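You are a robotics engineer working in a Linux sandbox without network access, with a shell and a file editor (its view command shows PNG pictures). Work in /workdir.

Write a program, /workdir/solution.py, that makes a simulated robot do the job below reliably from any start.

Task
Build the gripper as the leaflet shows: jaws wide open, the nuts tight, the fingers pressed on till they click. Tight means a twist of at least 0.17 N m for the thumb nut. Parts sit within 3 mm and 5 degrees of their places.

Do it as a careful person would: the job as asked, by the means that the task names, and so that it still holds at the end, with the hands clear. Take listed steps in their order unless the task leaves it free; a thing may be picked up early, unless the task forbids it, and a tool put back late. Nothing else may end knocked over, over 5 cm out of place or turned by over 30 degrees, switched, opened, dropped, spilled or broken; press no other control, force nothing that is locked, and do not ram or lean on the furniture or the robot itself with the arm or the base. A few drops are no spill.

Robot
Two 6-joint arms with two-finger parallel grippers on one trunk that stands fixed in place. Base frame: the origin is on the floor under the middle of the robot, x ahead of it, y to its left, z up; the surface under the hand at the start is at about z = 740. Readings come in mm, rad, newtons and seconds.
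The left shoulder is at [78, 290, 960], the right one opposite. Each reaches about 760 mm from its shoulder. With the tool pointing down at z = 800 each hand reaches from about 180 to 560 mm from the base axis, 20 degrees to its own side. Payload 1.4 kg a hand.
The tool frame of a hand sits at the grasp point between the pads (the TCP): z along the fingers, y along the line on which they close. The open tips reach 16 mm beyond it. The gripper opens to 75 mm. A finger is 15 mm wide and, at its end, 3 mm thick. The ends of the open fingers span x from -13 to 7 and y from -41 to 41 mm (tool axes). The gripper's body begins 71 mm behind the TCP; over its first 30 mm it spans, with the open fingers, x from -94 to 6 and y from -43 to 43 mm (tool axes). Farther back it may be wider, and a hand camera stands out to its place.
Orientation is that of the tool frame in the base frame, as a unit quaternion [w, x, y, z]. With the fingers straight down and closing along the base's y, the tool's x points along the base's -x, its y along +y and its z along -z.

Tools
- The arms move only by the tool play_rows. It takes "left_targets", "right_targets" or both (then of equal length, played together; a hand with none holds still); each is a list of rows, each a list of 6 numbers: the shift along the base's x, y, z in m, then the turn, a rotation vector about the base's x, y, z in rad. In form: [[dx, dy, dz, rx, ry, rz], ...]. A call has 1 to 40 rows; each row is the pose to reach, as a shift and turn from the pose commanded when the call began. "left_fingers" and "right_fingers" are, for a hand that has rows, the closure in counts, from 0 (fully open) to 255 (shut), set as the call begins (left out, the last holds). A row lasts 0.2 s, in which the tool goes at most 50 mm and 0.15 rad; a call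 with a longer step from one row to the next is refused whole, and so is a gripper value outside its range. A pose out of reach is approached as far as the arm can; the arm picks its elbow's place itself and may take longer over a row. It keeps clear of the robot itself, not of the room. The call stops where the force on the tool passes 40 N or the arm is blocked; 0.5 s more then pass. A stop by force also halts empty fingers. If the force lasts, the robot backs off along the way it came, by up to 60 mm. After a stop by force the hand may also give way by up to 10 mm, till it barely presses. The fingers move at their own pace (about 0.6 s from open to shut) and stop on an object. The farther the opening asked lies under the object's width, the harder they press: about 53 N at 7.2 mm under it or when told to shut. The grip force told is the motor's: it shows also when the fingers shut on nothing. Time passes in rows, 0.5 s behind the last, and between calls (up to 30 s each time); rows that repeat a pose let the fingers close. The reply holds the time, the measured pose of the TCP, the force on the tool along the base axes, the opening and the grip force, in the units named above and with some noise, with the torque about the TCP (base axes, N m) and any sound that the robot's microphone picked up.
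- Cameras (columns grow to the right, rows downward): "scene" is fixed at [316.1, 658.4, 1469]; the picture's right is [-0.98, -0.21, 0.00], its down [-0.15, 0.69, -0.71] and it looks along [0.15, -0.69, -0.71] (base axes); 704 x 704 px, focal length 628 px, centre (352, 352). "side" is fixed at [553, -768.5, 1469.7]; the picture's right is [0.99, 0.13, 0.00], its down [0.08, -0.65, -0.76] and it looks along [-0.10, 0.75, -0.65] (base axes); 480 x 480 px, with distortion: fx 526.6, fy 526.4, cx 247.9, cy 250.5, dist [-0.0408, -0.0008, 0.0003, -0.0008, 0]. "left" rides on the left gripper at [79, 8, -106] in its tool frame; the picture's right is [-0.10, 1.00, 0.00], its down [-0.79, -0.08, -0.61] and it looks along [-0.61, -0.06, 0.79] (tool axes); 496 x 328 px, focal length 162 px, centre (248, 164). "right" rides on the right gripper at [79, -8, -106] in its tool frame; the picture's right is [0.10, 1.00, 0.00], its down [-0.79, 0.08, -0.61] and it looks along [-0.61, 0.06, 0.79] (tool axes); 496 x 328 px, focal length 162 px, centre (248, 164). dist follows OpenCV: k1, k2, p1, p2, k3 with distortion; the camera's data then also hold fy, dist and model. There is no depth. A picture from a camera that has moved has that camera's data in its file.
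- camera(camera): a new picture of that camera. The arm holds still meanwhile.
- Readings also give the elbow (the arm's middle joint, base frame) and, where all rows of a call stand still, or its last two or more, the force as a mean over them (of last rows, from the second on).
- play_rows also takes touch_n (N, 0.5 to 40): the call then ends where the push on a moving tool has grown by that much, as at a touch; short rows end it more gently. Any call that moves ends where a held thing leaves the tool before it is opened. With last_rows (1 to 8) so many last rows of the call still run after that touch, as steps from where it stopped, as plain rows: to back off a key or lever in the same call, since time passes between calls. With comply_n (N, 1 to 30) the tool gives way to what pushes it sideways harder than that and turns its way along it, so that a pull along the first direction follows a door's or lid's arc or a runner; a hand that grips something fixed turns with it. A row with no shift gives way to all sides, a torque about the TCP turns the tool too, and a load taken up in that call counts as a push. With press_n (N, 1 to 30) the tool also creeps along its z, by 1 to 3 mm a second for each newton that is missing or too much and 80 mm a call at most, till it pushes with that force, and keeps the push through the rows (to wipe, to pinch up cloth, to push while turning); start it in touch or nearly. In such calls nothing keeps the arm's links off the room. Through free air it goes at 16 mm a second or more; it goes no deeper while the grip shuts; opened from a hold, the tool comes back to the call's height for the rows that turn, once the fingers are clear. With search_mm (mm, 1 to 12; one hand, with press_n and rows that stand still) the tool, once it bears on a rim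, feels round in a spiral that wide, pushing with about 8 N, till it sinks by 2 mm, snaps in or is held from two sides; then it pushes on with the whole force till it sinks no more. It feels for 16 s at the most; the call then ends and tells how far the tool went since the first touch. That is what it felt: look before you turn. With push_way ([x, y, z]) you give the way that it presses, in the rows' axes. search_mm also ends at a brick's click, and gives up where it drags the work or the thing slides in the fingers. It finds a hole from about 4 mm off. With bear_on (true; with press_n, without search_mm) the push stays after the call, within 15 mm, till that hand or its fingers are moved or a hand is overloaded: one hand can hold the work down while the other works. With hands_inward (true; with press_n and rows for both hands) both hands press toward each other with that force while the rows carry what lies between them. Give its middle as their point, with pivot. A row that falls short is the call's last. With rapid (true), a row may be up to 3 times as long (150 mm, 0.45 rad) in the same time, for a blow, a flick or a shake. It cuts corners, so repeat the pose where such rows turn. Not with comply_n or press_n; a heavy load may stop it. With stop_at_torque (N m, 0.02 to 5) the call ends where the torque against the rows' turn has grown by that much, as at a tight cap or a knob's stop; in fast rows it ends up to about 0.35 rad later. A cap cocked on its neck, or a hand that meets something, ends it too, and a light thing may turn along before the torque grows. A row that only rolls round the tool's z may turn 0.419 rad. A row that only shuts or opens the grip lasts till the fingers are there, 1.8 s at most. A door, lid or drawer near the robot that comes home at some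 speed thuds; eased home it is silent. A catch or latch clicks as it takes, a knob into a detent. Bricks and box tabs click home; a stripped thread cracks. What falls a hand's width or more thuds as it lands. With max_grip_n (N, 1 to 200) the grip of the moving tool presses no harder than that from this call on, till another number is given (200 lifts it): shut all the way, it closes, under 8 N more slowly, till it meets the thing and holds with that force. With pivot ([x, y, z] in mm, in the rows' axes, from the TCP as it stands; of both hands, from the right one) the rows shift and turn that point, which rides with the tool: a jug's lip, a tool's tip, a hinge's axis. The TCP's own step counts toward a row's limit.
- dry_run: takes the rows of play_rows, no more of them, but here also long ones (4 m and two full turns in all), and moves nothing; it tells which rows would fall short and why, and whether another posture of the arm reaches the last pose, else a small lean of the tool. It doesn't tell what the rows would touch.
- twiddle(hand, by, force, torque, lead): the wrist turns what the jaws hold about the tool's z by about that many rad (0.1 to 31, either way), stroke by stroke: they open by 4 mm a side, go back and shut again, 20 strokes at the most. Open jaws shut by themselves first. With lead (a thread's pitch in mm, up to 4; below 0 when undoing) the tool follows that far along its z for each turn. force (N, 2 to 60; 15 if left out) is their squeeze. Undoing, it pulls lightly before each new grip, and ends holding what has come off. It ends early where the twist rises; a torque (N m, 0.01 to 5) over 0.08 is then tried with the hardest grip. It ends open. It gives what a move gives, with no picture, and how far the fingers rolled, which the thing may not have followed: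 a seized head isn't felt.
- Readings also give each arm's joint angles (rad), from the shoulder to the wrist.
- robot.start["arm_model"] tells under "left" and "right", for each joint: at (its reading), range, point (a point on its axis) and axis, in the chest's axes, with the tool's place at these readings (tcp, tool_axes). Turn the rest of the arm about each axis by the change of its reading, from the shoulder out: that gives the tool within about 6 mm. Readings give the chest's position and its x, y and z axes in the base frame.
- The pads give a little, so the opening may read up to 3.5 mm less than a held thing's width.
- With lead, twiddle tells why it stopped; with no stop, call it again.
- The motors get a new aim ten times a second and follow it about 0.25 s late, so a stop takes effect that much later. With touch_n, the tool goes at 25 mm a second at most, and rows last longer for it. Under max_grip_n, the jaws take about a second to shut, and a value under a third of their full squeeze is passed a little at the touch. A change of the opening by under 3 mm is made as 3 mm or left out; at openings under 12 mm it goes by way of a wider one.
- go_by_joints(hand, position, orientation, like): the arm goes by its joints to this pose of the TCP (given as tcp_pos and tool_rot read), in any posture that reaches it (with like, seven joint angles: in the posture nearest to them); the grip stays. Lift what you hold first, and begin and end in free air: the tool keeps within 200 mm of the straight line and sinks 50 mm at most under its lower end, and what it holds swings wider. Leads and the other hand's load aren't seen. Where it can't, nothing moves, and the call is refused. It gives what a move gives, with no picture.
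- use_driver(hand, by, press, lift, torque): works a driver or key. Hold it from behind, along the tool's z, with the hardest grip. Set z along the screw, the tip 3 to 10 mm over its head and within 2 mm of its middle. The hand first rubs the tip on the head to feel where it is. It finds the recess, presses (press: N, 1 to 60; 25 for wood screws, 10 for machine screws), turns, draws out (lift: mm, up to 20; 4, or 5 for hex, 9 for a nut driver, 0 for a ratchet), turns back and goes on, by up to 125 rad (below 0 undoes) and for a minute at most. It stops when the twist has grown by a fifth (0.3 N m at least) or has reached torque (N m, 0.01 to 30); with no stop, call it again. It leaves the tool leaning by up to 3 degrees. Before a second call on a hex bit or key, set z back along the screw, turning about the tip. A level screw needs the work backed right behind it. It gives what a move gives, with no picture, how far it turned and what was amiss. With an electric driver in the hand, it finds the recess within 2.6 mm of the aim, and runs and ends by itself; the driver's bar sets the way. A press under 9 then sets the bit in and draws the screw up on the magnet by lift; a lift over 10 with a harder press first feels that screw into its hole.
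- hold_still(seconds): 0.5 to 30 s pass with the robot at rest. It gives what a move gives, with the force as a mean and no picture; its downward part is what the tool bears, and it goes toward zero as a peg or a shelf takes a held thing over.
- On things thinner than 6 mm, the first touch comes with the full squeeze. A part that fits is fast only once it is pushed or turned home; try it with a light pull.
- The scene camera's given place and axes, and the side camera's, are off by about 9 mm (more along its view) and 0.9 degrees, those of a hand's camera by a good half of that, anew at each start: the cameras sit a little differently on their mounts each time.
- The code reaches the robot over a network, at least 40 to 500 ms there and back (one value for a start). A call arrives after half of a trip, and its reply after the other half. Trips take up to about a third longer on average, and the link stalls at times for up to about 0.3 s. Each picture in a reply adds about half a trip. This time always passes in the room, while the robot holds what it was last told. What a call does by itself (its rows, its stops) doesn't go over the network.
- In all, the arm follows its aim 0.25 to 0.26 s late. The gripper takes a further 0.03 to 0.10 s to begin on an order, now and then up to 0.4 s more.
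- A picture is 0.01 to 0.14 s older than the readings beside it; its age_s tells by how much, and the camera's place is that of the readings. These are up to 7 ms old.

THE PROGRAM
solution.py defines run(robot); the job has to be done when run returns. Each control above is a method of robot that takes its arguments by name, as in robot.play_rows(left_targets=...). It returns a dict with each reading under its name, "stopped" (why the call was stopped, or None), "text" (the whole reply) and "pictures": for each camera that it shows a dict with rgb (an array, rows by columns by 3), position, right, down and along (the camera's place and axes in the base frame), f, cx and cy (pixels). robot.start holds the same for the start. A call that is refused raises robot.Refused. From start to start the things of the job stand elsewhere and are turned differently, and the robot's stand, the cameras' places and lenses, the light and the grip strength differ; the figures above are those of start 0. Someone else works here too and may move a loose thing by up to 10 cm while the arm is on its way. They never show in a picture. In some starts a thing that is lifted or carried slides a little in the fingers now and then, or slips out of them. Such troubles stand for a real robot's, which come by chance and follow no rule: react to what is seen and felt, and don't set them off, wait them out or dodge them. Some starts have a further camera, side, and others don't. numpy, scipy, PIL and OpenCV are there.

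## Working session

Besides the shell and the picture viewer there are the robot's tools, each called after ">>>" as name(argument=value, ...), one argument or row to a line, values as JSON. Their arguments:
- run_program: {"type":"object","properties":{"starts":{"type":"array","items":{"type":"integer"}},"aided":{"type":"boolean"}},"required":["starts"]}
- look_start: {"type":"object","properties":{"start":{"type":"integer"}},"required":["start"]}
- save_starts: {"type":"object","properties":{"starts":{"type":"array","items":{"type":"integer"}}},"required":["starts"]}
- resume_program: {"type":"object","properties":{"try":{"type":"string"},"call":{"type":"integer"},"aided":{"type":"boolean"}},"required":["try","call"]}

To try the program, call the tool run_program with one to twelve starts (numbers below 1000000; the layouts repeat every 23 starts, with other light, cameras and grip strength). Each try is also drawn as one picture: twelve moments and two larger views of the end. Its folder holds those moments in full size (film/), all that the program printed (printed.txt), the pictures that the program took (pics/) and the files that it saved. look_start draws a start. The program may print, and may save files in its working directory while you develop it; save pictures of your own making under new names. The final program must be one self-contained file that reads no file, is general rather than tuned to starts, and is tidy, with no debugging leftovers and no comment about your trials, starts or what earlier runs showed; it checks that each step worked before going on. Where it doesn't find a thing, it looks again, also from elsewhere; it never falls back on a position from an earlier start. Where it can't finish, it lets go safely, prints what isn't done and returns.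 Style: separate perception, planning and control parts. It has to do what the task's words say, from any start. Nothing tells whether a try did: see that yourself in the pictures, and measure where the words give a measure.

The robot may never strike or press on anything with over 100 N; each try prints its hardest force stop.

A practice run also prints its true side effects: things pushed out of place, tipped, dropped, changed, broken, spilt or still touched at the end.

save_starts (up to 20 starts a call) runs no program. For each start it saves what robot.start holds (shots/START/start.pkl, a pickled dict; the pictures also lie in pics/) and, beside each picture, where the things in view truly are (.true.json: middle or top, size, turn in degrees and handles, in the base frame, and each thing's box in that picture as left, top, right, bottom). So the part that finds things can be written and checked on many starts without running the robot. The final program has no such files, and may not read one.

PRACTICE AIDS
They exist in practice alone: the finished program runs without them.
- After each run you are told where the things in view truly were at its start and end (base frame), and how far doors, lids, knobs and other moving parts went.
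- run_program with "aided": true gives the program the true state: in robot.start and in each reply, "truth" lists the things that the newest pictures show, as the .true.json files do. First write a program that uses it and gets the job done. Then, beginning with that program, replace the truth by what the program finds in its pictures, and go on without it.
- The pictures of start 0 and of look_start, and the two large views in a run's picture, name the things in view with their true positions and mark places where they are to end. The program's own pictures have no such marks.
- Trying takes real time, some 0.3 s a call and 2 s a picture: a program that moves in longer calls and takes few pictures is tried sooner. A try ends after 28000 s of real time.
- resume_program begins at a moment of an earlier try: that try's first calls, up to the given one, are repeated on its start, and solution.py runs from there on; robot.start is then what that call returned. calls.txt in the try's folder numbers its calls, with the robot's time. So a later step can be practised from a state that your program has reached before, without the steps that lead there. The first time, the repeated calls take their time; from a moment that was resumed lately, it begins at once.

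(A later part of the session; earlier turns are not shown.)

```bash
cd /workdir; cat src/50_world.py src/55_plan.py
```

```text
# ======================================================================================
# Perception, part 3: what is known of the table, and how far off the arms' readings are.
# ======================================================================================

ARM_ERRORS = np.r_[np.array([15, 15, 15, 40, 40, 40]) / 1000, 3, 3, 3, np.ones(3) * 1.5 * DEG]
ARM_NOISE = np.r_[np.array([1.2, 1.2, 1.2, 2, 2, 2]) / 1000, 0.25, 0.25, 0.25, np.ones(3) * 0.1 * DEG]


def fit_mount(arm):
    """Find the true place of a hand's camera from its view of the hand's own jaws."""
    data = arm.robot.camera(camera=arm.name)["pictures"][arm.name]
    picture, bodies = Picture(data, arm.mount), hand_bodies(arm.side, arm.opening)
    axes = np.eye(6)
    axes[:3, :3], axes[:3, 3:] = arm.mount[:3, :3], np.cross(np.eye(3), arm.mount[:3, 3])
    prior = axes @ spread((3, 3, 6), 0.35) @ axes.T
    tries = [fit_pose(picture, bodies, pose(arm.mount[:3, 2] * depth), prior, search=16, reaches=(8, 5, 3)) for depth in range(-12, 13, 6)]
    fit = fit_pose(picture, bodies, max(tries, key=lambda fit: fit.agreement).pose, prior, reaches=(3, 3))
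    log("mount", arm.name, fit.agreement, untwist(fit.pose) * (1, 1, 1, 57, 57, 57))
    return inverse(fit.pose) @ arm.mount


class Calibration:
    """A Kalman filter over the palm's place on the table (x, y, turn) and the errors of both arms."""

    def __init__(self, arms):
        self.slices = {arm: slice(3 + 12 * i, 15 + 12 * i) for i, arm in enumerate(arms)}
        self.state = np.zeros(3 + 12 * len(arms))
        self.covariance = np.diag(np.r_[np.zeros(3), np.tile(ARM_ERRORS, len(arms))] ** 2)

    def palm(self, state=None):
        x, y, turn = (self.state if state is None else state)[:3]
        return pose((x, y, TABLE_Z), rot_z(turn))

    def move_palm(self, frame):
        """Take the palm to be at about this pose, with no trust in it."""
        self.state[:3] = *frame[:2, 3], heading(frame[:, 0])
        self.covariance[:3], self.covariance[:, :3] = 0, 0
        self.unsettle(40)

    def unsettle(self, shift):
        """The palm may have been pushed by about so many mm."""
        self.covariance[:3, :3] += np.diag([shift, shift, shift / 80]) ** 2

    def update(self, arm, seen, covariance):
        """Take in the palm's pose in the frame of the arm's camera."""
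        def miss(state):
            return untwist(inverse(arm.tool(state[self.slices[arm]]) @ arm.mount @ seen) @ self.palm(state))

        state = self.state
        for _ in range(2):
            now = miss(state)
            slope = np.array([miss(state + step) - now for step in 1e-4 * np.eye(len(state))]).T / 1e-4
            wobble = slope[:, self.slices[arm]] * ARM_NOISE
            total = slope @ self.covariance @ slope.T + wobble @ wobble.T + 4 * covariance
            gain = self.covariance @ slope.T @ np.linalg.inv(total)
            news = now + slope @ (self.state - state)
            state = self.state - gain @ news
        surprise = news @ np.linalg.solve(total, news)
        if surprise < 40:
            self.state, self.covariance = state, self.covariance - gain @ slope @ self.covariance
            for each, part in self.slices.items():
                each.errors = state[part]
        return surprise


class Part:
    """A part of the kit. Its pose is in the base frame while it is loose, and in the palm's once it is fitted."""

    def __init__(self, kind, frame, perched=False):
        self.kind, self.pose, self.shape = kind, frame, SHAPES[kind]
        self.perched = perched  # it lies on or against something
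        self.missed = False  # the last look or grip at its place did not find it
        self.fast = kind not in ("nut", "finger", "pad")  # once fitted, it needs no more pressing or turning
        self.efforts = self.trials = 0  # strokes or pushes that it has had at its place, and attempts to tighten it

    def middle(self):
        return apply(self.pose, self.shape.middle)

    def rest(self):
        """The index of the way in which it lies, and the turn of its own frame with which it lies so."""
        def unlike(index, turn):
            lying = RESTS[self.kind][index][0]
            tilt = norm((self.pose @ turn)[2, :3] - lying[2, :3])
            return round(tilt + abs(apply(lying, self.shape.middle)[2] - self.middle()[2]) / 100, 3)

        return min(itertools.product(range(len(RESTS[self.kind])), SYMMETRIES[self.kind]), key=lambda pair: unlike(*pair))

    def lay(self, frame):
        """Take it to lie on the table as near to this pose as it can."""
        self.pose, self.perched = frame, False
        index, turn = self.rest()
        lying = RESTS[self.kind][index][0] @ inverse(turn)
        self.pose = pose((*self.middle()[:2], 0), rot_z(heading((frame @ inverse(lying))[:, 0]))) @ lying
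        return self


class World:
    def __init__(self, arms):
        self.calibration = Calibration(arms)
        self.loose, self.fitted, self.stand = [], [], None
        self.missing = {}  # for each kind of which a part has to be looked for: where it was last
        self.strayed = set()  # kinds of which a part has fallen, so that it may lie any way up
        self.phantoms = []  # poses at which a perched part was found and then not confirmed

    @property
    def palm(self):
        return self.calibration.palm()

    def assembly(self, kinds=tuple(SHAPES)):
        return [(PALM, np.eye(4))] + [(part.shape, part.pose) for part in self.fitted if part.kind in kinds]

    def bodies(self, without=None):
        palm = self.palm
        built = [(PALM, palm)] + [(part.shape, palm @ part.pose) for part in self.fitted if part is not without]
        return (built * (without is None or without.kind != "palm") + [(part.shape, part.pose) for part in self.loose if part is not without]
                + [(STAND, self.stand)] * (self.stand is not None))

    def open_places(self, kind):
        """The places for a kind of part, in the palm's frame, that are still empty."""
        if kind in BEARERS:
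            bearer, offset = BEARERS[kind]
            places = [part.pose @ offset for part in self.fitted if part.kind == bearer]
        else:
            places = PLACES[kind]
        return [place for place in places if all(part.kind != kind or gap(part.pose, place) > 20 for part in self.fitted)]

    def see_palm(self, arm, picture, others=()):
        """The palm's pose as this picture shows it, or None. It also refines the calibration."""
        def hidden_by(frame, firm):
            return list(others) + [(part.shape, frame @ part.pose) for part in self.fitted if part.kind not in firm]

        palm, firm = self.palm, ("wheel", "keeper")
        fit = fit_pose(picture, self.assembly(firm), palm, spread(3, 1), hidden_by(palm, firm), search=10, reaches=(5, 3, 2), tries=2)
        if not fit.good(0.72, 50):
            found = find_palm(picture, self.assembly(), others, near=palm).pose
            fit = max(fit, fit_pose(picture, self.assembly(firm), found, spread(3, 1), hidden_by(found, firm)), key=lambda fit: fit.agreement)
        if not fit.good(0.55 if gap(fit.pose, palm) < 6 else 0.62, 50):
            return None
        fit = fit_pose(picture, self.assembly(firm[:1]), fit.pose, spread(1.5, 0.7), hidden_by(fit.pose, firm[:1]), reaches=(2, 2))
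        seen = inverse(picture.camera) @ fit.pose
        if self.calibration.update(arm, seen, fit.covariance) >= 40:
            self.calibration.move_palm(fit.pose)
            self.calibration.update(arm, seen, fit.covariance)
        picture.camera, picture.hand = arm.tool() @ arm.mount, hand_bodies(arm.side, arm.opening, arm.tool())
        log("palm", arm.name, round(fit.agreement, 2), fit.samples, untwist(inverse(self.palm) @ picture.camera @ seen) * (1, 1, 1, 57, 57, 57))
        return picture.camera @ seen

    def lay(self, part, frame):
        """Take a loose part to lie near this pose: on the table or, if it is a keeper, on the stand's rails."""
        part.lay(frame)
        if part.kind == "keeper" and self.stand is not None:
            local = inverse(self.stand) @ part.pose
            if abs(local[0, 3]) < 18 and abs(local[1, 3]) < 48 and abs(wrap(heading(local[:, 0]), HALF)) < 0.4:
                part.pose[2, 3] = TABLE_Z + STAND_HEIGHT
        return part

    def see_lying(self, picture, part, others):
        """Fit a loose part near its known place; None unless it is there."""
        index, _ = part.rest()
        scale = picture.f / max(apply(inverse(picture.camera), part.middle())[2], 1)
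        others = self.bodies(part) + list(others)
        if scale < (0.7 if part.perched else 1 / COARSEST) or look_at(picture, part.shape, part.pose, others)[0] < 0.5:
            return None
        doubt = on_table(part.pose, 10, 5 if part.kind == "keeper" else 2, 0.5, 8 if RESTS[part.kind][index][1] else 0.01)
        if part.perched:
            doubt = on_table(part.pose, 6, 5, 8, 8)
        fit = fit_pose(picture, [(part.shape, np.eye(4))], part.pose, doubt, others, search=min(24, 22 * scale), reaches=(6, 4, 2), tries=3)
        likeness = look_at(picture, part.shape, fit.pose, others)[1]
        part.missed = not fit.good(0.6) or likeness < 0.3
        if part.missed:
            log("missed", part.kind, part.middle(), fit.agreement, fit.samples, likeness)
            if likeness < 0.15 and scale > 0.6:
                self.forget(part)
            return None
        if part.kind == "nut" and part.kind in self.strayed and index < 2 and scale > 0.9:
            fit = settle_way_up(picture, fit, others)
        if part.perched:
            part.pose = fit.pose
        else:
            self.lay(part, fit.pose)
        return fit

    def forget(self, part):
        if part in self.loose:
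            self.loose.remove(part)
            self.phantoms += [part.pose] * part.perched

    def lose(self, part, place):
        """The part has fallen, or is not at its place on the palm."""
        self.fitted = [each for each in self.fitted if each is not part]
        self.missing[part.kind] = place
        self.strayed.add(part.kind)

    def known_bodies(self):
        return [body for body in self.bodies() if not any(part.missed and body[1] is part.pose for part in self.loose)]

    def known(self, kind):
        return sum(part.kind == kind and not part.missed for part in self.loose + self.fitted)

    def see_loose(self, picture, others=()):
        """Bring the loose parts up to date with a picture. Gives the fits of the known parts that it shows."""
        fits = {part: self.see_lying(picture, part, others) for part in list(self.loose)}
        habit = {kind: 0.03 if kind in self.strayed else 0.15 for kind in COUNTS}
        for kinds in ([kind for kind in COUNTS if kind != "pad"], ["pad"]):
            for kind, fit in find_parts(picture, self.known_bodies() + [(PALM_SURROUND, self.palm)] + list(others), kinds, habit):
                part = self.lay(Part(kind, fit.pose), fit.pose)
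                self.add(part, [each for each in fits if fits[each]])
                fits[part] = fit
            self.place_stand()
        return fits

    def see_perched(self, picture, kind):
        fit = find_perched(picture, self.known_bodies(), kind, self.phantoms[-3:])
        if fit:
            log("perched", kind, fit.agreement, fit.samples, fit.detail, fit.pose[2, :3])
            self.add(Part(kind, fit.pose, perched=True), [part for part in self.loose if not part.missed])

    def add(self, new, confirmed):
        """Take in a part that was found; it replaces one of its kind that cannot be where it was thought to be."""
        kin = [part for part in self.loose if part.kind == new.kind]
        complete = len(kin) + sum(part.kind == new.kind for part in self.fitted) >= COUNTS[new.kind]
        doubtful = [part for part in kin if part not in confirmed and (gap(part.pose, new.pose) < 30 or complete and part.missed)]
        log("found", new.kind, new.rest()[0], new.middle(), len(doubtful))
        if doubtful:
            self.loose.remove(min(doubtful, key=lambda part: gap(part.pose, new.pose)))
        self.loose.append(new)

    def place_stand(self):
        """The stand is under the two keepers as long as they lie side by side."""
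        keepers = [part for part in self.loose if part.kind == "keeper" and not part.perched]
        if len(keepers) == 2 and abs(gap(keepers[0].pose, keepers[1].pose) - 2 * STAND_OFFSET) < 6:
            across = keepers[1].middle() - keepers[0].middle()
            self.stand = pose((*(keepers[0].middle() + across / 2)[:2], TABLE_Z), rot_z(heading(across) + math.pi / 2))
            for keeper in keepers:
                keeper.pose[2, 3] = TABLE_Z + STAND_HEIGHT

    def see_fitted(self, picture, palm, part, others=(), slack=1.0):
        """Fit a part on the palm near its known place; the fit's pose is in the palm's frame."""
        doubt = {"pinion": spread(0.15 * slack, (0.1, 0.1, 8)), "rack": spread((3, 0.4 * slack, 0.2 * slack), (0.3, 0.2, 0.3)),
                 "finger": spread((2, 0.7 * slack, 0.7 * slack), slack), "nut": spread((0.4, 0.4, 0.8 * slack), 0.4 * slack),
                 "pad": spread((0.8, 0.8, 1.3 * slack), 0.4 * slack)}.get(part.kind, spread(0.4 * slack, 0.4 * slack))
        others = [(PALM, palm)] + [(each.shape, palm @ each.pose) for each in self.fitted if each is not part] + list(others)
        fit = fit_pose(picture, [(part.shape, np.eye(4))], palm @ part.pose, doubt, others,
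                       search={"rack": 14, "pad": 12}.get(part.kind, 0), reaches=(4, 3, 2), tries=3)
        fit.share, fit.likeness = look_at(picture, part.shape, fit.pose, others)
        fit.pose = inverse(palm) @ fit.pose
        log("fitted", part.kind, fit.agreement, fit.samples, fit.share, fit.likeness, untwist(inverse(part.pose) @ fit.pose) * (1, 1, 1, 57, 57, 57))
        return fit

    def slide_rack(self, rack, x):
        """A rack's place with the tenon end `x` nearer to its stop than in the middle; what it bears moves along."""
        side = np.sign(rack.pose[1, 3])
        offset = np.array([side * x - rack.pose[0, 3], 0, 0])
        for part in self.fitted:
            if part is rack or part.kind in BEARERS and part.pose[0, 3] * side > 0:
                part.pose = shifted(part.pose, offset)


def travel_of(rack):
    """How far out a rack in the palm's frame is; the jaws are wide open at RACK_STOP."""
    return rack[0, 3] * np.sign(rack[1, 3])


# ======================================================================================
# Planning: grips, free space, and the way of a part from where it lies to where it goes.
# ======================================================================================

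PAD_CENTRE, JAW_TIP = np.array([-0.5, 0.0, 10.5]), np.array([1.25, 0.0, 15.6])
HOVER = 50.0


def box_points(*ranges, spacing=16.0):
    """Points on the surface of a box."""
    axes = [np.linspace(low, high, 2 + int((high - low) / spacing)) for low, high in ranges]
< truncated lines 275-287 >
... (1, -1, 1) - (0, opening / 2, 0)]


def body_points(side):
    return np.r_[BODY_POINTS, CAMERA_POINTS + (0, 8 * side, 0)]


class Grip:
    """A way to hold a part: the tool's pose in the part's frame, the width between the jaws, and a cost."""

    def __init__(self, tool, width, cost):
        self.tool, self.width, self.cost = tool, width, cost


def make_grips(kind, holds):
    """All the ways of approach that keep the hand off the part.

    A hold is a point, a closing direction, a width, a cost, and the height in the part's frame down to which the jaws
    reach (None: the middle of the pads comes to the point)."""
    grips, outline = [], SHAPES[kind].edges[:, :3]
    for point, closing, width, cost, floor in holds:
        for sign, pitch in itertools.product((1, -1), range(-180, 180, 5) if floor is None else range(-55, 56, 5)):
            across = sign * np.array(closing, float)
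            axes = np.array([np.cross(across, -UP), across, -UP]).T @ rot_y(pitch * DEG)
            tool = pose(point - axes @ PAD_CENTRE, axes)
            if floor is not None:
                tool = raised(tool, floor - apply(tool, JAW_POINTS)[:, 2].min())
            x, y, z = apply(inverse(tool), outline).T
            levels, outside = (-62, -8.8, 4, 15.6), np.abs(y) - width / 2
            in_jaw = ((z < 16.5) & (x < 7) & (x > np.interp(z, levels, (-61, -24, -16, -4.5)))
                      & (outside > 0.7) & (outside < np.interp(z, levels, (38, 17, 15, 13))))
            if z.min() > -58 and not in_jaw.any():
                grips.append(Grip(tool, width, cost))
    return grips


X_AXIS, Y_AXIS = (1, 0, 0), (0, 1, 0)
GRIPS = {kind: make_grips(kind, holds) for kind, holds in {
    "palm": [((0, 0, 19), rot_z(turn * DEG)[1], 8, 0, DECK + 2) for turn in range(0, 180, 15)],
    "wheel": [((0, 0, 6), Y_AXIS, 20, cost, floor) for cost, floor in ((0, 0), (4, None), (7, 5))],
    "pinion": [((0, 0, 6), rot_z(15 * DEG)[1], 34, cost, floor) for cost, floor in ((0, 0), (7, 5))],
    "rack": [((-46, 0, 20), Y_AXIS, 9.6, 0, 15), ((-46, 0, 27), X_AXIS, 11.6, 1, 23)] + [((x, 0, 6), Y_AXIS, 24, 2, 0) for x in (-14.5, 9, 32.5)],
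    "keeper": [((x, 0, 3), Y_AXIS, 31, cost + abs(x) / 10, floor) for x in (0, -15, 15) for cost, floor in ((0, -2.5), (3, 0))],
    "nut": [((0, 0, 9), Y_AXIS, 24, cost, floor) for cost, floor in ((0, 0), (4, None), (7, 6))],
    "finger": [((0, -8, 12), X_AXIS, 20, 0, 5), ((0, 12, 50), Y_AXIS, 16, 1, None), ((0, 0, 10), Y_AXIS, 42, 2, None)],
    "pad": [((0, 0, 14), closing, width, cost, floor) for closing, width in ((X_AXIS, 20), (Y_AXIS, 24)) for cost, floor in ((0, 0), (4, None), (3, 13))],
}.items()}

# How far the hand may tilt while it fits a part, and while it takes one from the table or leaves one there.
FITTING_TILT = {kind: angle * DEG for kind, angle in dict(wheel=30, pinion=30, rack=20, keeper=20, nut=1, finger=10, pad=10).items()}
TABLE_TILT = 55 * DEG
# Up to this distance from its shoulder a hand that points straight down can roll through its whole range.
TURNING_REACH = 482.0


def room_to_trunk(tools):
    """How far the wrist, the camera and the hand stay ahead of where they could meet the robot's own body."""
    points = np.array([(-44, 0, -166, 1), (79, 0, -106, 1), (0, 0, 0, 1), (-94, 0, -90, 1)])
    return (tools[..., 0, :] @ points.T - (207, 190, 202, 222)).min(-1)


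def posture_costs(arm, tools):
    """How awkward each tool pose is for the arm, down there and hovering above; infinite if out of reach."""
    above = tools.copy()
    above[..., 2, 3] += HOVER
    joints = arm.solve(tools)
    room = np.minimum(leeway(joints), leeway(arm.solve(above)))
    costs = 3 * ramp(room, 0.35, 0.05) ** 2 + 4 * ramp(joints[..., 2], 2.3, 2.7) + 0.5 * joints[..., 4] ** 2 + 0.1 * joints[..., 5] ** 2
    for failed in arm.shunned:
        away = tools[..., :3, :] - failed[:3]
        costs += 6 * ((norm(away[..., 3], axis=-1) < 25) & (norm(away[..., :3], axis=(-2, -1)) < 0.5))
    return np.where((room > 0.05) & (room_to_trunk(tools) > 0), costs + ramp(room_to_trunk(tools), 20, 0), np.inf)


def grip_costs(arm, terrain, frames, grips, gape, steepest, give=0.0):
    """The cost of each grip (columns) on a part at each pose (rows), with the jaws open by `gape` beyond its width."""
    tools = np.array(frames)[:, None] @ np.array([grip.tool for grip in grips])[None]
    tilt = np.arccos(np.clip(-tools[..., 2, 2], -1, 1))
    costs = np.full(tilt.shape, np.inf)
    level = (tilt < steepest + 0.02) & (np.abs(tools[..., 2, 1]) < 0.6)
    costs[level] = posture_costs(arm, tools[level]) + (tilt[level] / (25 * DEG)) ** 2
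    widths = np.array([grip.width for grip in grips])
    for width in set(widths):
        chosen = np.isfinite(costs) & (widths == width)
        jaws = jaw_points(width + gape)
        tight, roomy = (terrain.clearance(tools[chosen], jaws, margin) for margin in (1, 4))
        body = terrain.clearance(tools[chosen], body_points(arm.side), 10)
        costs[chosen] += np.where((tight > -0.6 - give) & (body > 3), 1.5 * ramp(roomy, -0.6, -3) + 2 * ramp(body, 15, 4), np.inf)
    return costs


class Move:
    """One arm takes a part, with its frame taken as `start`, by a grip and brings it to a goal."""

    def __init__(self, cost, arm=None, grip=None, start=None, goal=None):
        self.cost, self.arm, self.grip, self.start, self.goal = cost, arm, grip, start, goal


class Goals:
    """Poses to which a part may be brought, the cost of going on from each, and how far the hand may tilt there."""

    def __init__(self, poses, steepest=TABLE_TILT, costs=0.0, final=False):
        self.poses, self.steepest, self.costs, self.final = np.array(poses), steepest, np.reshape(costs, (-1, 1)), final

    def leaving_costs(self, arm, terrain, kind, grips):
        costs = grip_costs(arm, terrain, self.poses, grips, 6, self.steepest, 2.5 * (kind == "keeper")) + self.costs
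        if self.final and kind == "nut":
            costs[norm(self.poses[:, :2, 3] - shoulder(arm.side)[:2], axis=1) > TURNING_REACH] = np.inf
        return costs


def move_costs(arm, terrain, kind, starts, goals):
    """The cost of taking the part at each start (rows) with each grip (columns) to the best goal, and each grip's best goal."""
    grips = GRIPS[kind]
    leaving = goals.leaving_costs(arm, terrain, kind, grips)
    usable = np.flatnonzero(np.isfinite(leaving).any(0))
    totals = np.full((len(starts), len(grips)), np.inf)
    if len(usable):
        totals[:, usable] = grip_costs(arm, terrain, starts, [grips[i] for i in usable], 12, TABLE_TILT)
    return totals + leaving.min(0) + [grip.cost for grip in grips], leaving.argmin(0)


def best_move(arms, terrain, part, goals):
    """The cheapest move by one of the arms that brings the part to one of the goals, or None."""
    best, starts = Move(np.inf), [part.pose @ turn for turn in SYMMETRIES[part.kind]]
    for arm in arms:
        totals, goal = move_costs(arm, terrain, part.kind, starts, goals)
        start, grip = np.unravel_index(totals.argmin(), totals.shape)
        if totals[start, grip] < best.cost:
            best = Move(totals[start, grip], arm, GRIPS[part.kind][grip], starts[start], goals.poses[goal[grip]])
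    return best if best.arm else None


RELAY_PLACES = [(440, 300), (440, -300), (390, 170), (390, -170), (470, 0)]


def elbow_room(kind):
    return norm(SHAPES[kind].high - SHAPES[kind].low) / 2 + 20


def resting_places(terrain, kind, rests):
    """Poses in which a part could be left on free spots of the table; each row holds poses that look the same."""
    grid = np.array(list(itertools.product(range(260, 561, 15), range(-520, 521, 15))))
    grid = grid[terrain.room(grid) > elbow_room(kind)]
    spots = {tuple(grid[norm(grid - wish, axis=1).argmin()]) for wish in RELAY_PLACES if len(grid)}
    copies = SYMMETRIES[kind][::max(1, len(SYMMETRIES[kind]) // 4)]
    return np.array([[pose((*spot, 0)) @ turn @ RESTS[kind][index][0] @ copy for copy in copies]
                     for spot in sorted(spots) for turn in turns(18) for index in rests]).reshape(-1, len(copies), 4, 4)


def stages(arms, terrain, kind, seats):
    """The goals for a part, nearest to its seat first: the seats, places one move before them, places two moves before them."""
    goals = Goals([seat @ turn for seat in seats for turn in SYMMETRIES[kind]], FITTING_TILT[kind], final=True)
    yield goals
    for rests in ([0], range(1 if kind == "keeper" else len(RESTS[kind]))):
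        places = resting_places(terrain, kind, rests)
        poses = places.reshape(-1, 4, 4)
        onward = np.min([move_costs(arm, terrain, kind, poses, goals)[0].min(1) for arm in arms], 0)
        onward = np.repeat(onward.reshape(places.shape[:2]).min(1), places.shape[1])
        if not np.isfinite(onward).any():
            return
        goals = Goals(poses[np.isfinite(onward)], costs=2 * onward[np.isfinite(onward)])
        yield goals


def plan_move(arms, terrain, part, seats):
    """The next move on the part's way to one of the seats, and whether it ends there. An awkward move is weighed against a detour."""
    best, final, least = None, False, np.inf
    for detours, goals in enumerate(stages(arms, terrain, part.kind, seats)):
        move = best_move(arms, terrain, part, goals)
        if move and move.cost + 6 * detours < least:
            best, final, least = move, goals.final, move.cost + 6 * detours
        if least < 11 + 6 * detours:
            break
    return best, final


class Drag:
    """The shut jaws come down at `tool`, behind or on a part that no grip reaches, and draw it along by `shift`."""

    def __init__(self, cost, arm=None, tool=None, shift=None):
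        self.cost, self.arm, self.tool, self.shift = cost, arm, tool, shift


def plan_drag(arms, terrain, part):
    """A far part is drawn towards a shoulder; one that is hemmed in is pushed a short way to any side."""
    best, middle, own = Drag(np.inf), part.middle(), Terrain([(part.shape, part.pose)])
    far = min(norm((middle - shoulder(arm.side))[:2]) for arm in arms) > 560
    length, widest = (66.0, 40) if far else (36.0, 160)
    outline, top = part.shape.edges[:, :3], apply(part.pose, part.shape.corners)[:, 2].max()
    angles = np.array(list(itertools.product(range(2, 71, 4), range(-105, 106, 35)))) * DEG
    for arm, swerve in itertools.product(arms, np.arange(-widest, widest + 1, 20) * DEG):
        way = rot_z(heading(shoulder(arm.side) - middle) + swerve)[:, 0]
        course = np.array([shifted(part.pose, way * share * length) for share in np.linspace(0.4, 1, 5)])
        if (middle + way * length)[0] < 240 or terrain.clearance(course, outline, 2).min() < -3:
            continue
        ahead, aside, _ = ((apply(part.pose, outline) - middle) @ rot_z(heading(way))).T
        extent = -ahead[np.abs(aside) < 4].min()
        for behind in np.arange(0, extent + 16, 3):
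            tip = np.r_[(middle - way * behind)[:2], top + 30]
            tools = np.array([tool_at(arm.side, tip, *each) @ pose(-JAW_TIP) for each in angles])
            drop = own.clearance(tools, jaw_points(0), 1)
            tools[:, 2, 3] -= drop
            ends = tools.copy()
            ends[:, :3, 3] += way * length
            free = np.all([terrain.clearance(at, points, margin) > least for at in (tools, ends)
                           for points, margin, least in ((jaw_points(0), 4, -1), (body_points(arm.side), 10, 6))], 0)
            hook = np.clip(drop - 30, 0, 8)
            costs = posture_costs(arm, tools) + posture_costs(arm, ends) + angles[:, 0] + (3 if far else 0.5) * abs(swerve) + behind / 20
            costs = np.where(free, costs - hook / 2 + max(0, extent - behind) / 3, np.inf)
            if costs.min() < best.cost:
                best = Drag(costs.min(), arm, tools[costs.argmin()], way * length)
    return best if best.arm else None


def sites(world):
    """Poses of the palm at which a hand can work straight down on all of it, best first, each with the parts in its way."""
    poses = [world.palm] + [pose((x, y, TABLE_Z), rot_z(turn * DEG))
                            for x, y, turn in itertools.product(range(315, 421, 15), range(-200, 201, 20), range(0, 180, 15))]
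    poses = np.array(poses)
    spots = poses[:, :2] @ np.array([(x, y, 0, 1) for x, y in STUDS + [(-55, -18), (55, 18)]]).T
    reached = sum(norm(spots - shoulder(side)[:2, None], axis=1) < TURNING_REACH - 12 for side in (1, -1)) * (spots[:, 0] > 280)
    costs = np.where(reached > 0, 0.6 * (2 - reached), np.inf).sum(1) + norm(poses[:, :2, 3] - (345, 0), axis=1) / 200

    def in_the_way(shape, frame, margin):
        local = (apply(frame, shape.edges[::3, :3])[None] - poses[:, None, :3, 3]) @ poses[:, :3, :3]
        return (np.abs(local[..., :2]) < PALM.high[:2] + margin).all(2).any(1)

    blocking = np.array([in_the_way(part.shape, part.pose, 18) for part in world.loose]).reshape(-1, len(poses))
    blocking[:, 0] = False
    costs += 2 * blocking.sum(0) + 2 * (np.arange(len(poses)) > 0)
    if world.stand is not None:
        costs[1:][in_the_way(STAND, world.stand, 45)[1:]] = np.inf
    for index in np.argsort(costs)[:np.isfinite(costs).sum()]:
        yield poses[index], [part for part, blocks in zip(world.loose, blocking[:, index]) if blocks]


def transit(arm, terrain, goal, load=np.zeros((0, 3))):
    """A joint path to `goal`, arched by the shoulder as much as the hand and its load need to stay clear."""
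    points = np.r_[jaw_points(arm.opening)[::3], body_points(arm.side), load]
    start, change = arm.joints, goal - arm.joints
    way = displacement(arm.place_of(start), arm.place_of(goal))
    count = 2 + int(max(norm(way[:3]) / 38, norm(way[3:]) / 0.12, np.abs(change).max() / 0.12))
    shares = np.linspace(0, 1, count + 3)
    ends = terrain.clearance(np.array([arm.place_of(start), arm.place_of(goal)]), points, 15).min()
    for arch in np.arange(0, 0.6, 0.06):
        path = start + change * ramp(shares, 0.1 * (arch > 0), 1 - 0.1 * (arch > 0))[:, None]
        path[:, 1] -= arch * ramp(np.minimum(shares, 1 - shares), 0, 0.25)
        if terrain.clearance(np.array([arm.place_of(joints) for joints in path]), points, 15).min() > min(30, ends - 2):
            break
    return list(path[1:])


def viewpoint(arm, terrain, point, distance, tilt=0.0, roll=0.0, lean=0.0):
    """The tool pose nearest to the wished angles from which the camera has `point` well in view."""
    sight = arm.mount[:3, 3] + distance * np.array([-0.3, 0, 0.954])
    angles = np.array(list(itertools.product(range(-20, 61, 10), range(-100, 101, 20), (-20, 0, 20)))) * DEG
    tools = np.array([tool_at(arm.side, point, *each) @ pose(-sight) for each in angles])
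    costs = posture_costs(arm, tools) + (((angles - (tilt, roll, lean)) / (0.25, 0.5, 0.2)) ** 2).sum(1)
    costs[terrain.clearance(tools, np.r_[jaw_points(arm.opening), body_points(arm.side)], 20) < 30] = np.inf
    return tools[costs.argmin()] if np.isfinite(costs.min()) else None
```

```bash
cd /workdir; sed -n 8,28p src/55_plan.py; cat src/60_arm.py src/70_skills.py
```

```text
def box_points(*ranges, spacing=16.0):
    """Points on the surface of a box."""
    axes = [np.linspace(low, high, 2 + int((high - low) / spacing)) for low, high in ranges]
    grid = np.array(list(itertools.product(*axes)))
    return grid[((grid == grid.min(0)) | (grid == grid.max(0))).any(1)]


JAW_POINTS = JAWS[1].edges[::2, :3]
JAW_POINTS = np.r_[JAW_POINTS[JAW_POINTS[:, 2] > -50], JAWS[1].corners]
BODY_POINTS = np.concatenate([box_points((-30, 6), (-50, 50), (-70, -63)), box_points((-94, 6), (-43, 43), (-101, -71)),
                              box_points((-94, 6), (-52, 52), (-230, -101), spacing=30)])
CAMERA_POINTS = 17 * np.array([p / norm(p) for p in box_points((-1, 1), (-1, 1), (-1, 1), spacing=1.5)]) + (84, 0, -112)


def jaw_points(opening):
    return np.r_[JAW_POINTS + (0, opening / 2, 0), JAW_POINTS * (1, -1, 1) - (0, opening / 2, 0)]


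def body_points(side):
    return np.r_[BODY_POINTS, CAMERA_POINTS + (0, 8 * side, 0)]
# ======================================================================================
# Control, part 1: one arm with soft, sticky joints, its hand and its camera.
# ======================================================================================

FRICTION = np.array([6, 25, 13, 13, 11, 12]) / 1000
SAG = np.array([0, 4, 3.5, 0, 0, 0]) / 1000
BACKLASH = np.array([2.5, 0, 0, 0, 2.5, 0]) / 1000
STIFFNESS = np.array([80, 80, 80, 12, 10, 10]) * 1000.0
RUN_UP = np.array([-18, 0, 0, 0, 36, -24]) / 1000
RUN_UP_HEIGHT = 24.0
WIDEST = 75.0


class Arm:
    """Poses that go in and out are true ones: `errors` holds the offsets of the joints and of the tool."""

    def __init__(self, robot, name):
        self.robot, self.name, self.side = robot, name, SIDES[name]
        self.errors, self.direction, self.pushing = np.zeros(12), np.zeros(6), 0
        self.lead = {1: FRICTION - SAG, -1: -FRICTION - SAG}
        self.shunned = []  # tool poses at which a step has failed
        self.clicks, self.weight = 0, 0.0
        self.read(robot.start)
        self.mount = inverse(self.tool()) @ camera_pose(robot.start["pictures"][name])
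        self.command, self.in_step, self.partner = self.tool(), False, None

    def read(self, reply):
        angles, side = reply[self.name + "_joint angles"], self.side
        rounded = np.array([-side * angles[0], angles[1], angles[3], angles[4], side * (angles[5] - math.pi / 2), -side * angles[6]])
        miss = reply[self.name + "_tcp_pos"] - forward(side, rounded)[:3, 3]
        self.joints = rounded + np.linalg.lstsq(jacobian(side, rounded)[:3], miss, rcond=0.05)[0]
        self.opening = reply[self.name + "_grip_width"]
        self.force = np.array(reply.get(self.name + "_mean force", reply[self.name + "_ft_force"]))
        self.torque = np.array(reply[self.name + "_ft_torque"])
        self.stopped = reply.get("stopped")
        self.clicks += any(sound in str(reply.get("heard", "")) for sound in ("snap", "click"))
        self.fell_short = "out of reach" in reply.get("text", "")

    def tool(self, errors=None):
        errors = self.errors if errors is None else errors
        return forward(self.side, self.joints + errors[:6] - BACKLASH * self.direction) @ twist(errors[6:])

    def solve(self, tools):
        return backward(self.side, tools @ inverse(twist(self.errors[6:]))) - self.errors[:6]

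    def place_of(self, joints):
        return forward(self.side, joints + self.errors[:6]) @ twist(self.errors[6:])

    def picture(self):
        tool = self.tool()
        picture = Picture(self.robot.camera(camera=self.name)["pictures"][self.name], tool @ self.mount, self)
        picture.hand = hand_bodies(self.side, self.opening, tool)
        return picture

    def deflection(self, joints, force, torque=(0, 0, 0)):
        """How far the joints' commands must lead for the tool to exert a force in N and a torque in N m."""
        return jacobian(self.side, joints).T @ np.r_[force, 1000 * np.asarray(torque)] / STIFFNESS

    def neutral(self):
        """The command under which the arm, with the weight that it carries, stays where it is."""
        return forward(self.side, self.joints - SAG + self.deflection(self.joints, self.weight * UP))

    def guess_command(self):
        """After a call that moved the command by itself: infer it from the motors' load."""
        self.command, self.in_step = forward(self.side, self.joints - self.deflection(self.joints, self.force, self.torque)), False

    def get_in_step(self):
        """In free air: give an absolute command, so that the command is known exactly again."""
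        if not self.in_step:
            here = self.neutral()
            x, y, z, w = Rotation.from_matrix(here[:3, :3]).as_quat().tolist()
            try:
                self.read(self.robot.go_by_joints(hand=self.name, position=here[:3, 3].tolist(), orientation=[w, x, y, z]))
                self.command, self.in_step = here, True
            except self.robot.Refused:
                self.guess_command()

    def play(self, poses, opening=None, **options):
        """Send commanded poses as rows. Tells whether all of them were played."""
        rows, last, pace = [], self.command, 3 if options.get("rapid") else 1
        for goal in poses:
            step = displacement(last, goal)
            count = 1 + int(max(norm(step[:3]) / 48, norm(step[3:]) / 0.145) / pace)
            rows, last = rows + [blend(last, goal, (i + 1) / count) for i in range(count)], goal
        if opening is not None:
            options[self.name + "_fingers"] = int(np.clip(round(255 * (1 - opening / WIDEST)), 0, 255))
        for first in range(0, len(rows), 40):
            chunk = rows[first:first + 40]
            options[self.name + "_targets"] = [(displacement(self.command, row) / (1000, 1000, 1000, 1, 1, 1)).tolist() for row in chunk]
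            self.read(self.robot.play_rows(**options))
            self.command = chunk[-1]
            if self.stopped:
                self.command = forward(self.side, self.joints)
                self.in_step = self.partner.in_step = False
                return False
            if self.fell_short:
                self.guess_command()
                return False
        return True

    def follow(self, path, opening=None, pushes=None, **options):
        """Move the joints through a path, one row each; the commands lead by the friction and by the `pushes` in N."""
        last, lead, poses = self.resting(), -SAG, []
        for joints, push in zip(path, pushes or [0] * len(path)):
            moving = np.abs(joints - last) > 5e-4
            self.direction = np.where(moving, np.sign(joints - last), self.direction)
            lead = np.where(moving, np.where(self.direction > 0, self.lead[1], self.lead[-1]), lead)
            poses.append(forward(self.side, joints + BACKLASH * self.direction + lead + self.deflection(joints, (self.weight - push) * UP)))
            last = joints
        done = self.play(poses, opening, **options)
        self.pushing = pushes[-1] if pushes and done else 0
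        return done

    def line(self, target, start=None, step=35.0):
        """The joint path of a straight move."""
        start = self.tool() if start is None else start
        way = displacement(start, target)
        count = 1 + int(max(norm(way[:3]) / step, norm(way[3:]) / 0.11))
        return self.reachable([blend(start, target, (i + 1) / count) for i in range(count)])

    def reachable(self, tools):
        path = self.solve(np.array(tools))
        return [joints for joints, room in zip(path, leeway(path + self.errors[:6])) if room > -0.1]

    def descent(self, target, clear, beyond=0.0):
        """A joint path down onto a pose. All joints have a run-up, and from the height `clear` on it is straight."""
        heights = np.r_[np.linspace(clear + RUN_UP_HEIGHT, clear, 5), np.linspace(clear, -beyond, 2 + int((clear + beyond) / 6))[1:]]
        path = self.solve(np.array([raised(target, height) for height in heights]))
        path += RUN_UP * ramp(heights, clear, clear + RUN_UP_HEIGHT)[:, None]
        return list(path[~np.isnan(path).any(1)])

    def land(self, target, clear=0.0, beyond=0.0, lead_in=None, opening=None):
        """Come down on a pose in one steady move, which lets the joints slide rather than stick and slip."""
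        path = self.descent(target, clear, beyond)
        if lead_in is None:
            lift = max(0, target[2, 3] + clear - self.tool()[2, 3])
            above = raised(self.tool(), lift)
            lead_in = self.line(above, step=12) * int(lift > 2) + self.line(self.place_of(path[0]), above)
        return self.follow(lead_in + path + path[-1:], opening)

    def learn_friction(self, target):
        """After a landing in free air: take part of each joint's miss into its lead."""
        miss = np.clip(self.resting() - self.solve(target), -0.008, 0.008)
        for sign in (1, -1):
            self.lead[sign] = self.lead[sign] - 0.25 * np.nan_to_num(miss) * (self.direction == sign)

    def overtravel(self):
        """How far to aim beyond a contact to be sure of a light push in spite of the shoulder's friction."""
        return 0.02 * norm(apply(self.tool(), -TOOL_OFFSET) - shoulder(self.side))

    def resting(self):
        return self.joints - BACKLASH * self.direction

    def push(self, force, joints=None, opening=None, **options):
        """Change the downward push to `force` in steps of 4 N, with the joints aimed at one place."""
        pushes = list(np.linspace(self.pushing, force, 2 + int(abs(force - self.pushing) / 4))[1:]) + [force] * 2
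        return self.follow([self.resting() if joints is None else joints] * len(pushes), opening, pushes, **options)

    def relax(self):
        """Bring the command back to where the arm rests; a sudden change would make the hand jump."""
        if self.pushing > 9:
            self.push(4)
        self.pushing = 0
        return self.play([blend(self.command, self.neutral(), share) for share in (0.25, 0.5, 0.75, 1)])

    def set_jaws(self, opening, **options):
        return self.play([self.command] * 3, opening, **options)


# ======================================================================================
# Control, part 2: looking, picking, putting down and dragging.
# ======================================================================================

CALIBRATION_VIEWS = [(230, 0, 0, 0), (200, 0, 60, 0), (200, 0, -60, 0), (170, 30, 0, 20), (170, 30, 0, -20), (170, 0, 0, 0)]
SEARCH_PLACES = [(x, y) for x in (330, 480, 640) for y in (0, 220, -220, 440, -440)]
PAD_GIVE = 1.4
PALM_WEIGHT = 6.2  # N; the other parts weigh next to nothing


class Trouble(Exception):
    """A step did not work out; the table has to be looked at anew."""


class Replan(Exception):
    """A close look showed that the plan for a step does not fit."""


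class Load:
    """A part in a hand, with its pose in the tool frame."""

    def __init__(self, arm, part, frame):
        self.arm, self.part, self.pose, self.width = arm, part, frame, arm.opening
        self.has_slid = False

    def body(self):
        return self.part.shape, self.arm.tool() @ self.pose

    def points(self):
        return apply(self.pose, self.part.shape.edges[::4, :3])

    def grip(self):
        return Grip(inverse(self.pose), self.width + PAD_GIVE, 0)

    def tool_for(self, frame):
        return frame @ inverse(self.pose)

    def slipped_out(self):
        return self.arm.opening < self.width - 3


class Handler:
    """Both arms, what they know of the table, and the part that one of them holds."""

    def __init__(self, robot):
        self.robot = robot
        self.arms = [Arm(robot, name) for name in SIDES]
        self.arms[0].partner, self.arms[1].partner = self.arms[::-1]
        self.world = World(self.arms)
        self.load, self.scene_correction, self.palm_misses = None, np.eye(4), 0

    def terrain(self, without=None):
        return Terrain(self.world.bodies(self.load.part if self.load else without))

    def check(self, done, arm):
        if self.load and self.load.slipped_out():
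            raise Trouble(f"the {self.load.part.kind} slipped out")
        if not done:
            raise Trouble(arm.stopped or "a pose was out of reach")

    def path_to(self, arm, goal):
        if arm.partner.tool()[0, 3] > 230:
            self.park(arm.partner)
        arm.get_in_step()
        return transit(arm, self.terrain(), goal, *([self.load.points()] if self.load else []))

    def travel(self, arm, tool, opening=None):
        path = self.path_to(arm, arm.solve(tool))
        self.check(arm.follow(path + path[-1:], opening), arm)

    def hover(self, arm, tool, opening=None):
        """Go to a pose in free air and land on it precisely."""
        path = arm.descent(tool, 0)
        if not path:
            raise Replan
        self.check(arm.land(tool, lead_in=self.path_to(arm, path[0]), opening=opening), arm)
        log("hover", displacement(tool, arm.tool()) * (1, 1, 1, 57, 57, 57))
        if arm.weight:
            return
        if norm(displacement(tool, arm.tool())[:3]) > 10:
            raise Trouble("the hand did not get where it was sent")
        arm.learn_friction(tool)

    def rise(self, arm):
        self.check(arm.follow(arm.line(raised(arm.tool(), HOVER), step=20)), arm)

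    def park(self, arm):
        for _ in range(3):
            if arm.tool()[0, 3] > 200:
                arm.get_in_step()
                arm.follow(transit(arm, self.terrain(), arm.solve(tool_at(arm.side, (170, 525 * arm.side, 950)))), WIDEST)

    def view(self, arm, point, *wishes):
        """A picture of a point by the arm's camera, or None if it has no viewpoint for that."""
        tool = viewpoint(arm, self.terrain(), point, *wishes)
        if tool is None:
            return None
        self.travel(arm, tool, WIDEST)
        return arm.picture()

    def scene(self):
        for arm in self.arms:
            self.park(arm)
        data = self.robot.camera(camera="scene")["pictures"]["scene"]
        return Picture(data, self.scene_correction @ camera_pose(data))

    def calibrate(self, arm, views):
        """Look at the palm from several sides. Tells how many of the pictures showed it."""
        seen = 0
        for distance, *angles in views:
            picture = self.view(arm, self.world.palm[:3, 3] + DECK * UP, distance, *np.array(angles) * DEG)
            seen += picture is not None and self.world.see_palm(arm, picture) is not None
            keep("calib", picture, arm, self.world.bodies())
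        log("errors", arm.name, seen, arm.errors * np.r_[[1000] * 6, 1, 1, 1, 57, 57, 57], self.world.calibration.state[:3])
        return seen

    def views_of(self, point, distance):
        """Pictures of a point from three sides."""
        arm = min(self.arms, key=lambda arm: norm(point - shoulder(arm.side)))
        return filter(None, (self.view(arm, point, distance, 0, roll) for roll in (0, 1.4, -1.4)))

    def sweep(self, near=None):
        """Pictures of the whole table by the hands' cameras, beginning near a place."""
        for place in sorted(SEARCH_PLACES, key=lambda place: -place[1] if near is None else norm(near[:2] - place)):
            picture = self.view(self.arms[int(place[1] < 0)], np.r_[place, TABLE_Z], 240)
            if picture is not None:
                yield picture

    def see_closely(self, arm, part):
        """The part's pose as the hand's camera shows it, and the camera's place. The neighbours are seen too."""
        picture, expected = arm.picture(), part.pose
        if part.kind == "palm" or part in self.world.fitted:
            palm = self.see_palm(arm, picture)
            frame = palm if part.kind == "palm" else palm @ self.world.see_fitted(picture, palm, part).pose
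            return frame, picture.camera[:3, 3]
        if part.perched and gap(part.pose, self.world.palm) < 130:
            self.world.see_palm(arm, picture, [(part.shape, part.pose)])
        fit = self.world.see_loose(picture)[part]
        keep("part", picture, arm, self.world.bodies())
        if fit is None:
            self.world.forget(part)
            if self.world.known(part.kind) < COUNTS[part.kind]:
                self.world.missing[part.kind] = expected[:3, 3]
            raise Replan
        log("part", part.kind, fit.agreement, fit.samples, fit.detail, displacement(expected, fit.pose) * (1, 1, 1, 57, 57, 57))
        return fit.pose, picture.camera[:3, 3]

    def see_palm(self, arm, picture):
        palm = self.world.see_palm(arm, picture, [self.load.body()] if self.load else [])
        self.palm_misses = 0 if palm is not None else self.palm_misses + 1
        if palm is None:
            keep("nopalm", picture, arm, self.world.bodies())
            raise Trouble("the palm is not seen")
        return palm

    def see_load(self, picture):
        """Refine the pose of the part in the jaws; if it seems to have slid, search more widely."""
        load, tool = self.load, self.load.arm.tool()
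        pads, offset = tool @ pose(PAD_CENTRE), inverse(pose(PAD_CENTRE)) @ load.pose
        body, small = [(load.part.shape, offset)], load.part.kind in ("wheel", "pinion", "nut", "pad")
        fit = fit_pose(picture, body, pads, spread((1.2, 0.25, 0.4 if small else 1.5), (0.3, 1.0, 0.3)), reaches=(3, 2, 2))
        log("load", fit.agreement, fit.samples, fit.detail, untwist(inverse(pads) @ fit.pose) * (1, 1, 1, 57, 57, 57))
        if not fit.good(0.75):
            doubt = spread((4, 0.25, 5), (0.3, 2 if small and not load.part.perched else 7, 0.3))
            slid = fit_pose(picture, body, pads, doubt, search=12, reaches=(5, 3, 2), tries=3)
            change = untwist(inverse(pads) @ slid.pose)
            log("slid?", slid.agreement, slid.samples, change * (1, 1, 1, 57, 57, 57))
            if slid.good(max(0.78, fit.agreement + 0.15)):
                fit, load.has_slid = slid, norm(change[:3]) > 4 or norm(change[3:]) > 4 * DEG
        if fit.good(0.7):
            load.pose = inverse(tool) @ fit.pose @ offset

    def surround(self, arm, part, grip, frame, eye):
        """Bring the open jaws around a part. Gives its pose: where the tips meet the table, that tells its depth better than the picture."""
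        lowest = apply(frame @ grip.tool, JAW_POINTS)[:, 2].min() - frame[2, 3] + (part.pose[2, 3] - TABLE_Z if part in self.world.loose else np.inf)
        touches, drift = lowest < 2.5, np.zeros(3)
        for _ in range(4):
            target = frame @ grip.tool
            self.check(arm.land(shifted(target, -drift), clear=14, beyond=arm.overtravel() * touches, opening=grip.width + 14), arm)
            miss = displacement(target, arm.tool())[:3]
            drift += 0.6 * np.clip(miss, -3, 3) * (1, 1, not touches)
            if touches and abs(miss[2] + lowest) < 7:
                sight = apply(frame, part.shape.middle) - eye
                frame = shifted(frame, sight * (miss[2] + lowest) / sight[2])
            off = target[:3, :3].T @ displacement(frame @ grip.tool, arm.tool())[:3]
            log("landed", miss, off, arm.force)
            if abs(off[1]) < 3 and norm(off[::2]) < 2.2:
                break
        if norm(off) > 7:
            raise Trouble(f"the jaws did not get around the {part.kind}")
        return frame

    def take(self, part, move):
        """Shut the jaws on a part."""
        arm, grip = move.arm, move.grip
        loose = part in self.world.loose
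        if loose:
            part.pose = move.start
        arm.shunned.append(move.start @ grip.tool)
        self.hover(arm, raised(move.start @ grip.tool, HOVER), WIDEST)
        frame, eye = self.see_closely(arm, part)
        if part.kind == "palm" and frame[:3, 0] @ move.start[:3, 0] < 0:
            frame = frame @ HALF_TURN
        if gap(frame, move.start) > 25 or loose and np.isinf(grip_costs(arm, self.terrain(part), [part.pose], [grip], 12, TABLE_TILT, 1 + 2 * part.perched)):
            arm.shunned.pop()
            raise Replan
        frame = self.surround(arm, part, grip, frame, eye)
        offset = untwist(inverse(frame @ grip.tool) @ arm.tool()) * (1, 0, 1, 0, 1, 0)
        arm.set_jaws(0, max_grip_n=200)
        log("closed", arm.opening, grip.width)
        if abs(arm.opening + PAD_GIVE - grip.width) > 3 + 3 * part.perched:
            raise Trouble(f"the jaws did not shut on the {part.kind} as they should")
        arm.shunned.pop()
        self.load = Load(arm, part, inverse(grip.tool @ twist(offset)))
        if part.kind == "palm":
            arm.weight = arm.pushing = PALM_WEIGHT
            self.check(arm.push(0), arm)
        if loose:
            self.world.loose.remove(part)

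    def let_go(self):
        load, self.load = self.load, None
        load.arm.weight = 0
        load.arm.relax()
        load.arm.set_jaws(load.width + 9)
        self.rise(load.arm)

    def put_down(self, goal):
        load, arm, part = self.load, self.load.arm, self.load.part
        self.hover(arm, raised(load.tool_for(goal), 35))
        picture = arm.picture()
        if part.kind != "palm":
            self.see_load(picture)
            self.world.see_loose(picture, [load.body()])
        keep("load", picture, arm, self.world.bodies() + [load.body()])
        if self.terrain().clearance(goal[None], part.shape.edges[:, :3], 6)[0] < -2:
            raise Trouble("the spot is not free")
        target = load.tool_for(goal)
        if load.has_slid and not np.isfinite(grip_costs(arm, self.terrain(), [goal], [load.grip()], 6, TABLE_TILT, 2.5)):
            load.has_slid = False
            raise Trouble(f"the {part.kind} has slid in the jaws")
        self.check(arm.land(target, beyond=0.7 * arm.overtravel()), arm)
        log("put", displacement(goal, load.body()[1]) * (1, 1, 1, 57, 57, 57), arm.force)
        part.lay(pose(load.body()[1][:3, 3], goal[:3, :3]))
        if part.kind == "palm":
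            self.world.calibration.move_palm(part.pose)
        else:
            self.world.loose.append(part)
        self.let_go()

    def drag(self, part, plan):
        """Draw a part that no grip reaches towards the robot, with the shut jaws lightly pressed down behind or on it."""
        arm, expected = plan.arm, part.pose
        self.hover(arm, raised(plan.tool, 45), 36)
        frame, _ = self.see_closely(arm, part)
        plan = plan_drag([arm], self.terrain(part), part)
        if plan is None or gap(frame, expected) > 25:
            raise Replan
        self.hover(arm, raised(plan.tool, 25), 0)
        self.check(arm.land(plan.tool, clear=10, beyond=0.7 * arm.overtravel()), arm)
        log("hook", displacement(plan.tool, arm.tool()) * (1, 1, 1, 57, 57, 57), arm.force)
        path = arm.line(shifted(plan.tool, plan.shift), plan.tool, step=4)
        self.check(arm.follow(path, pushes=[3] * len(path)), arm)
        log("dragged", displacement(shifted(plan.tool, plan.shift), arm.tool()) * (1, 1, 1, 57, 57, 57), arm.force)
        part.pose = shifted(part.pose, 0.85 * plan.shift)
        self.check(arm.follow(arm.line(raised(shifted(arm.tool(), -0.1 * plan.shift), 20), step=10)), arm)
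        self.hover(arm, raised(arm.tool(), 30), WIDEST)
        self.see_closely(arm, part)
```

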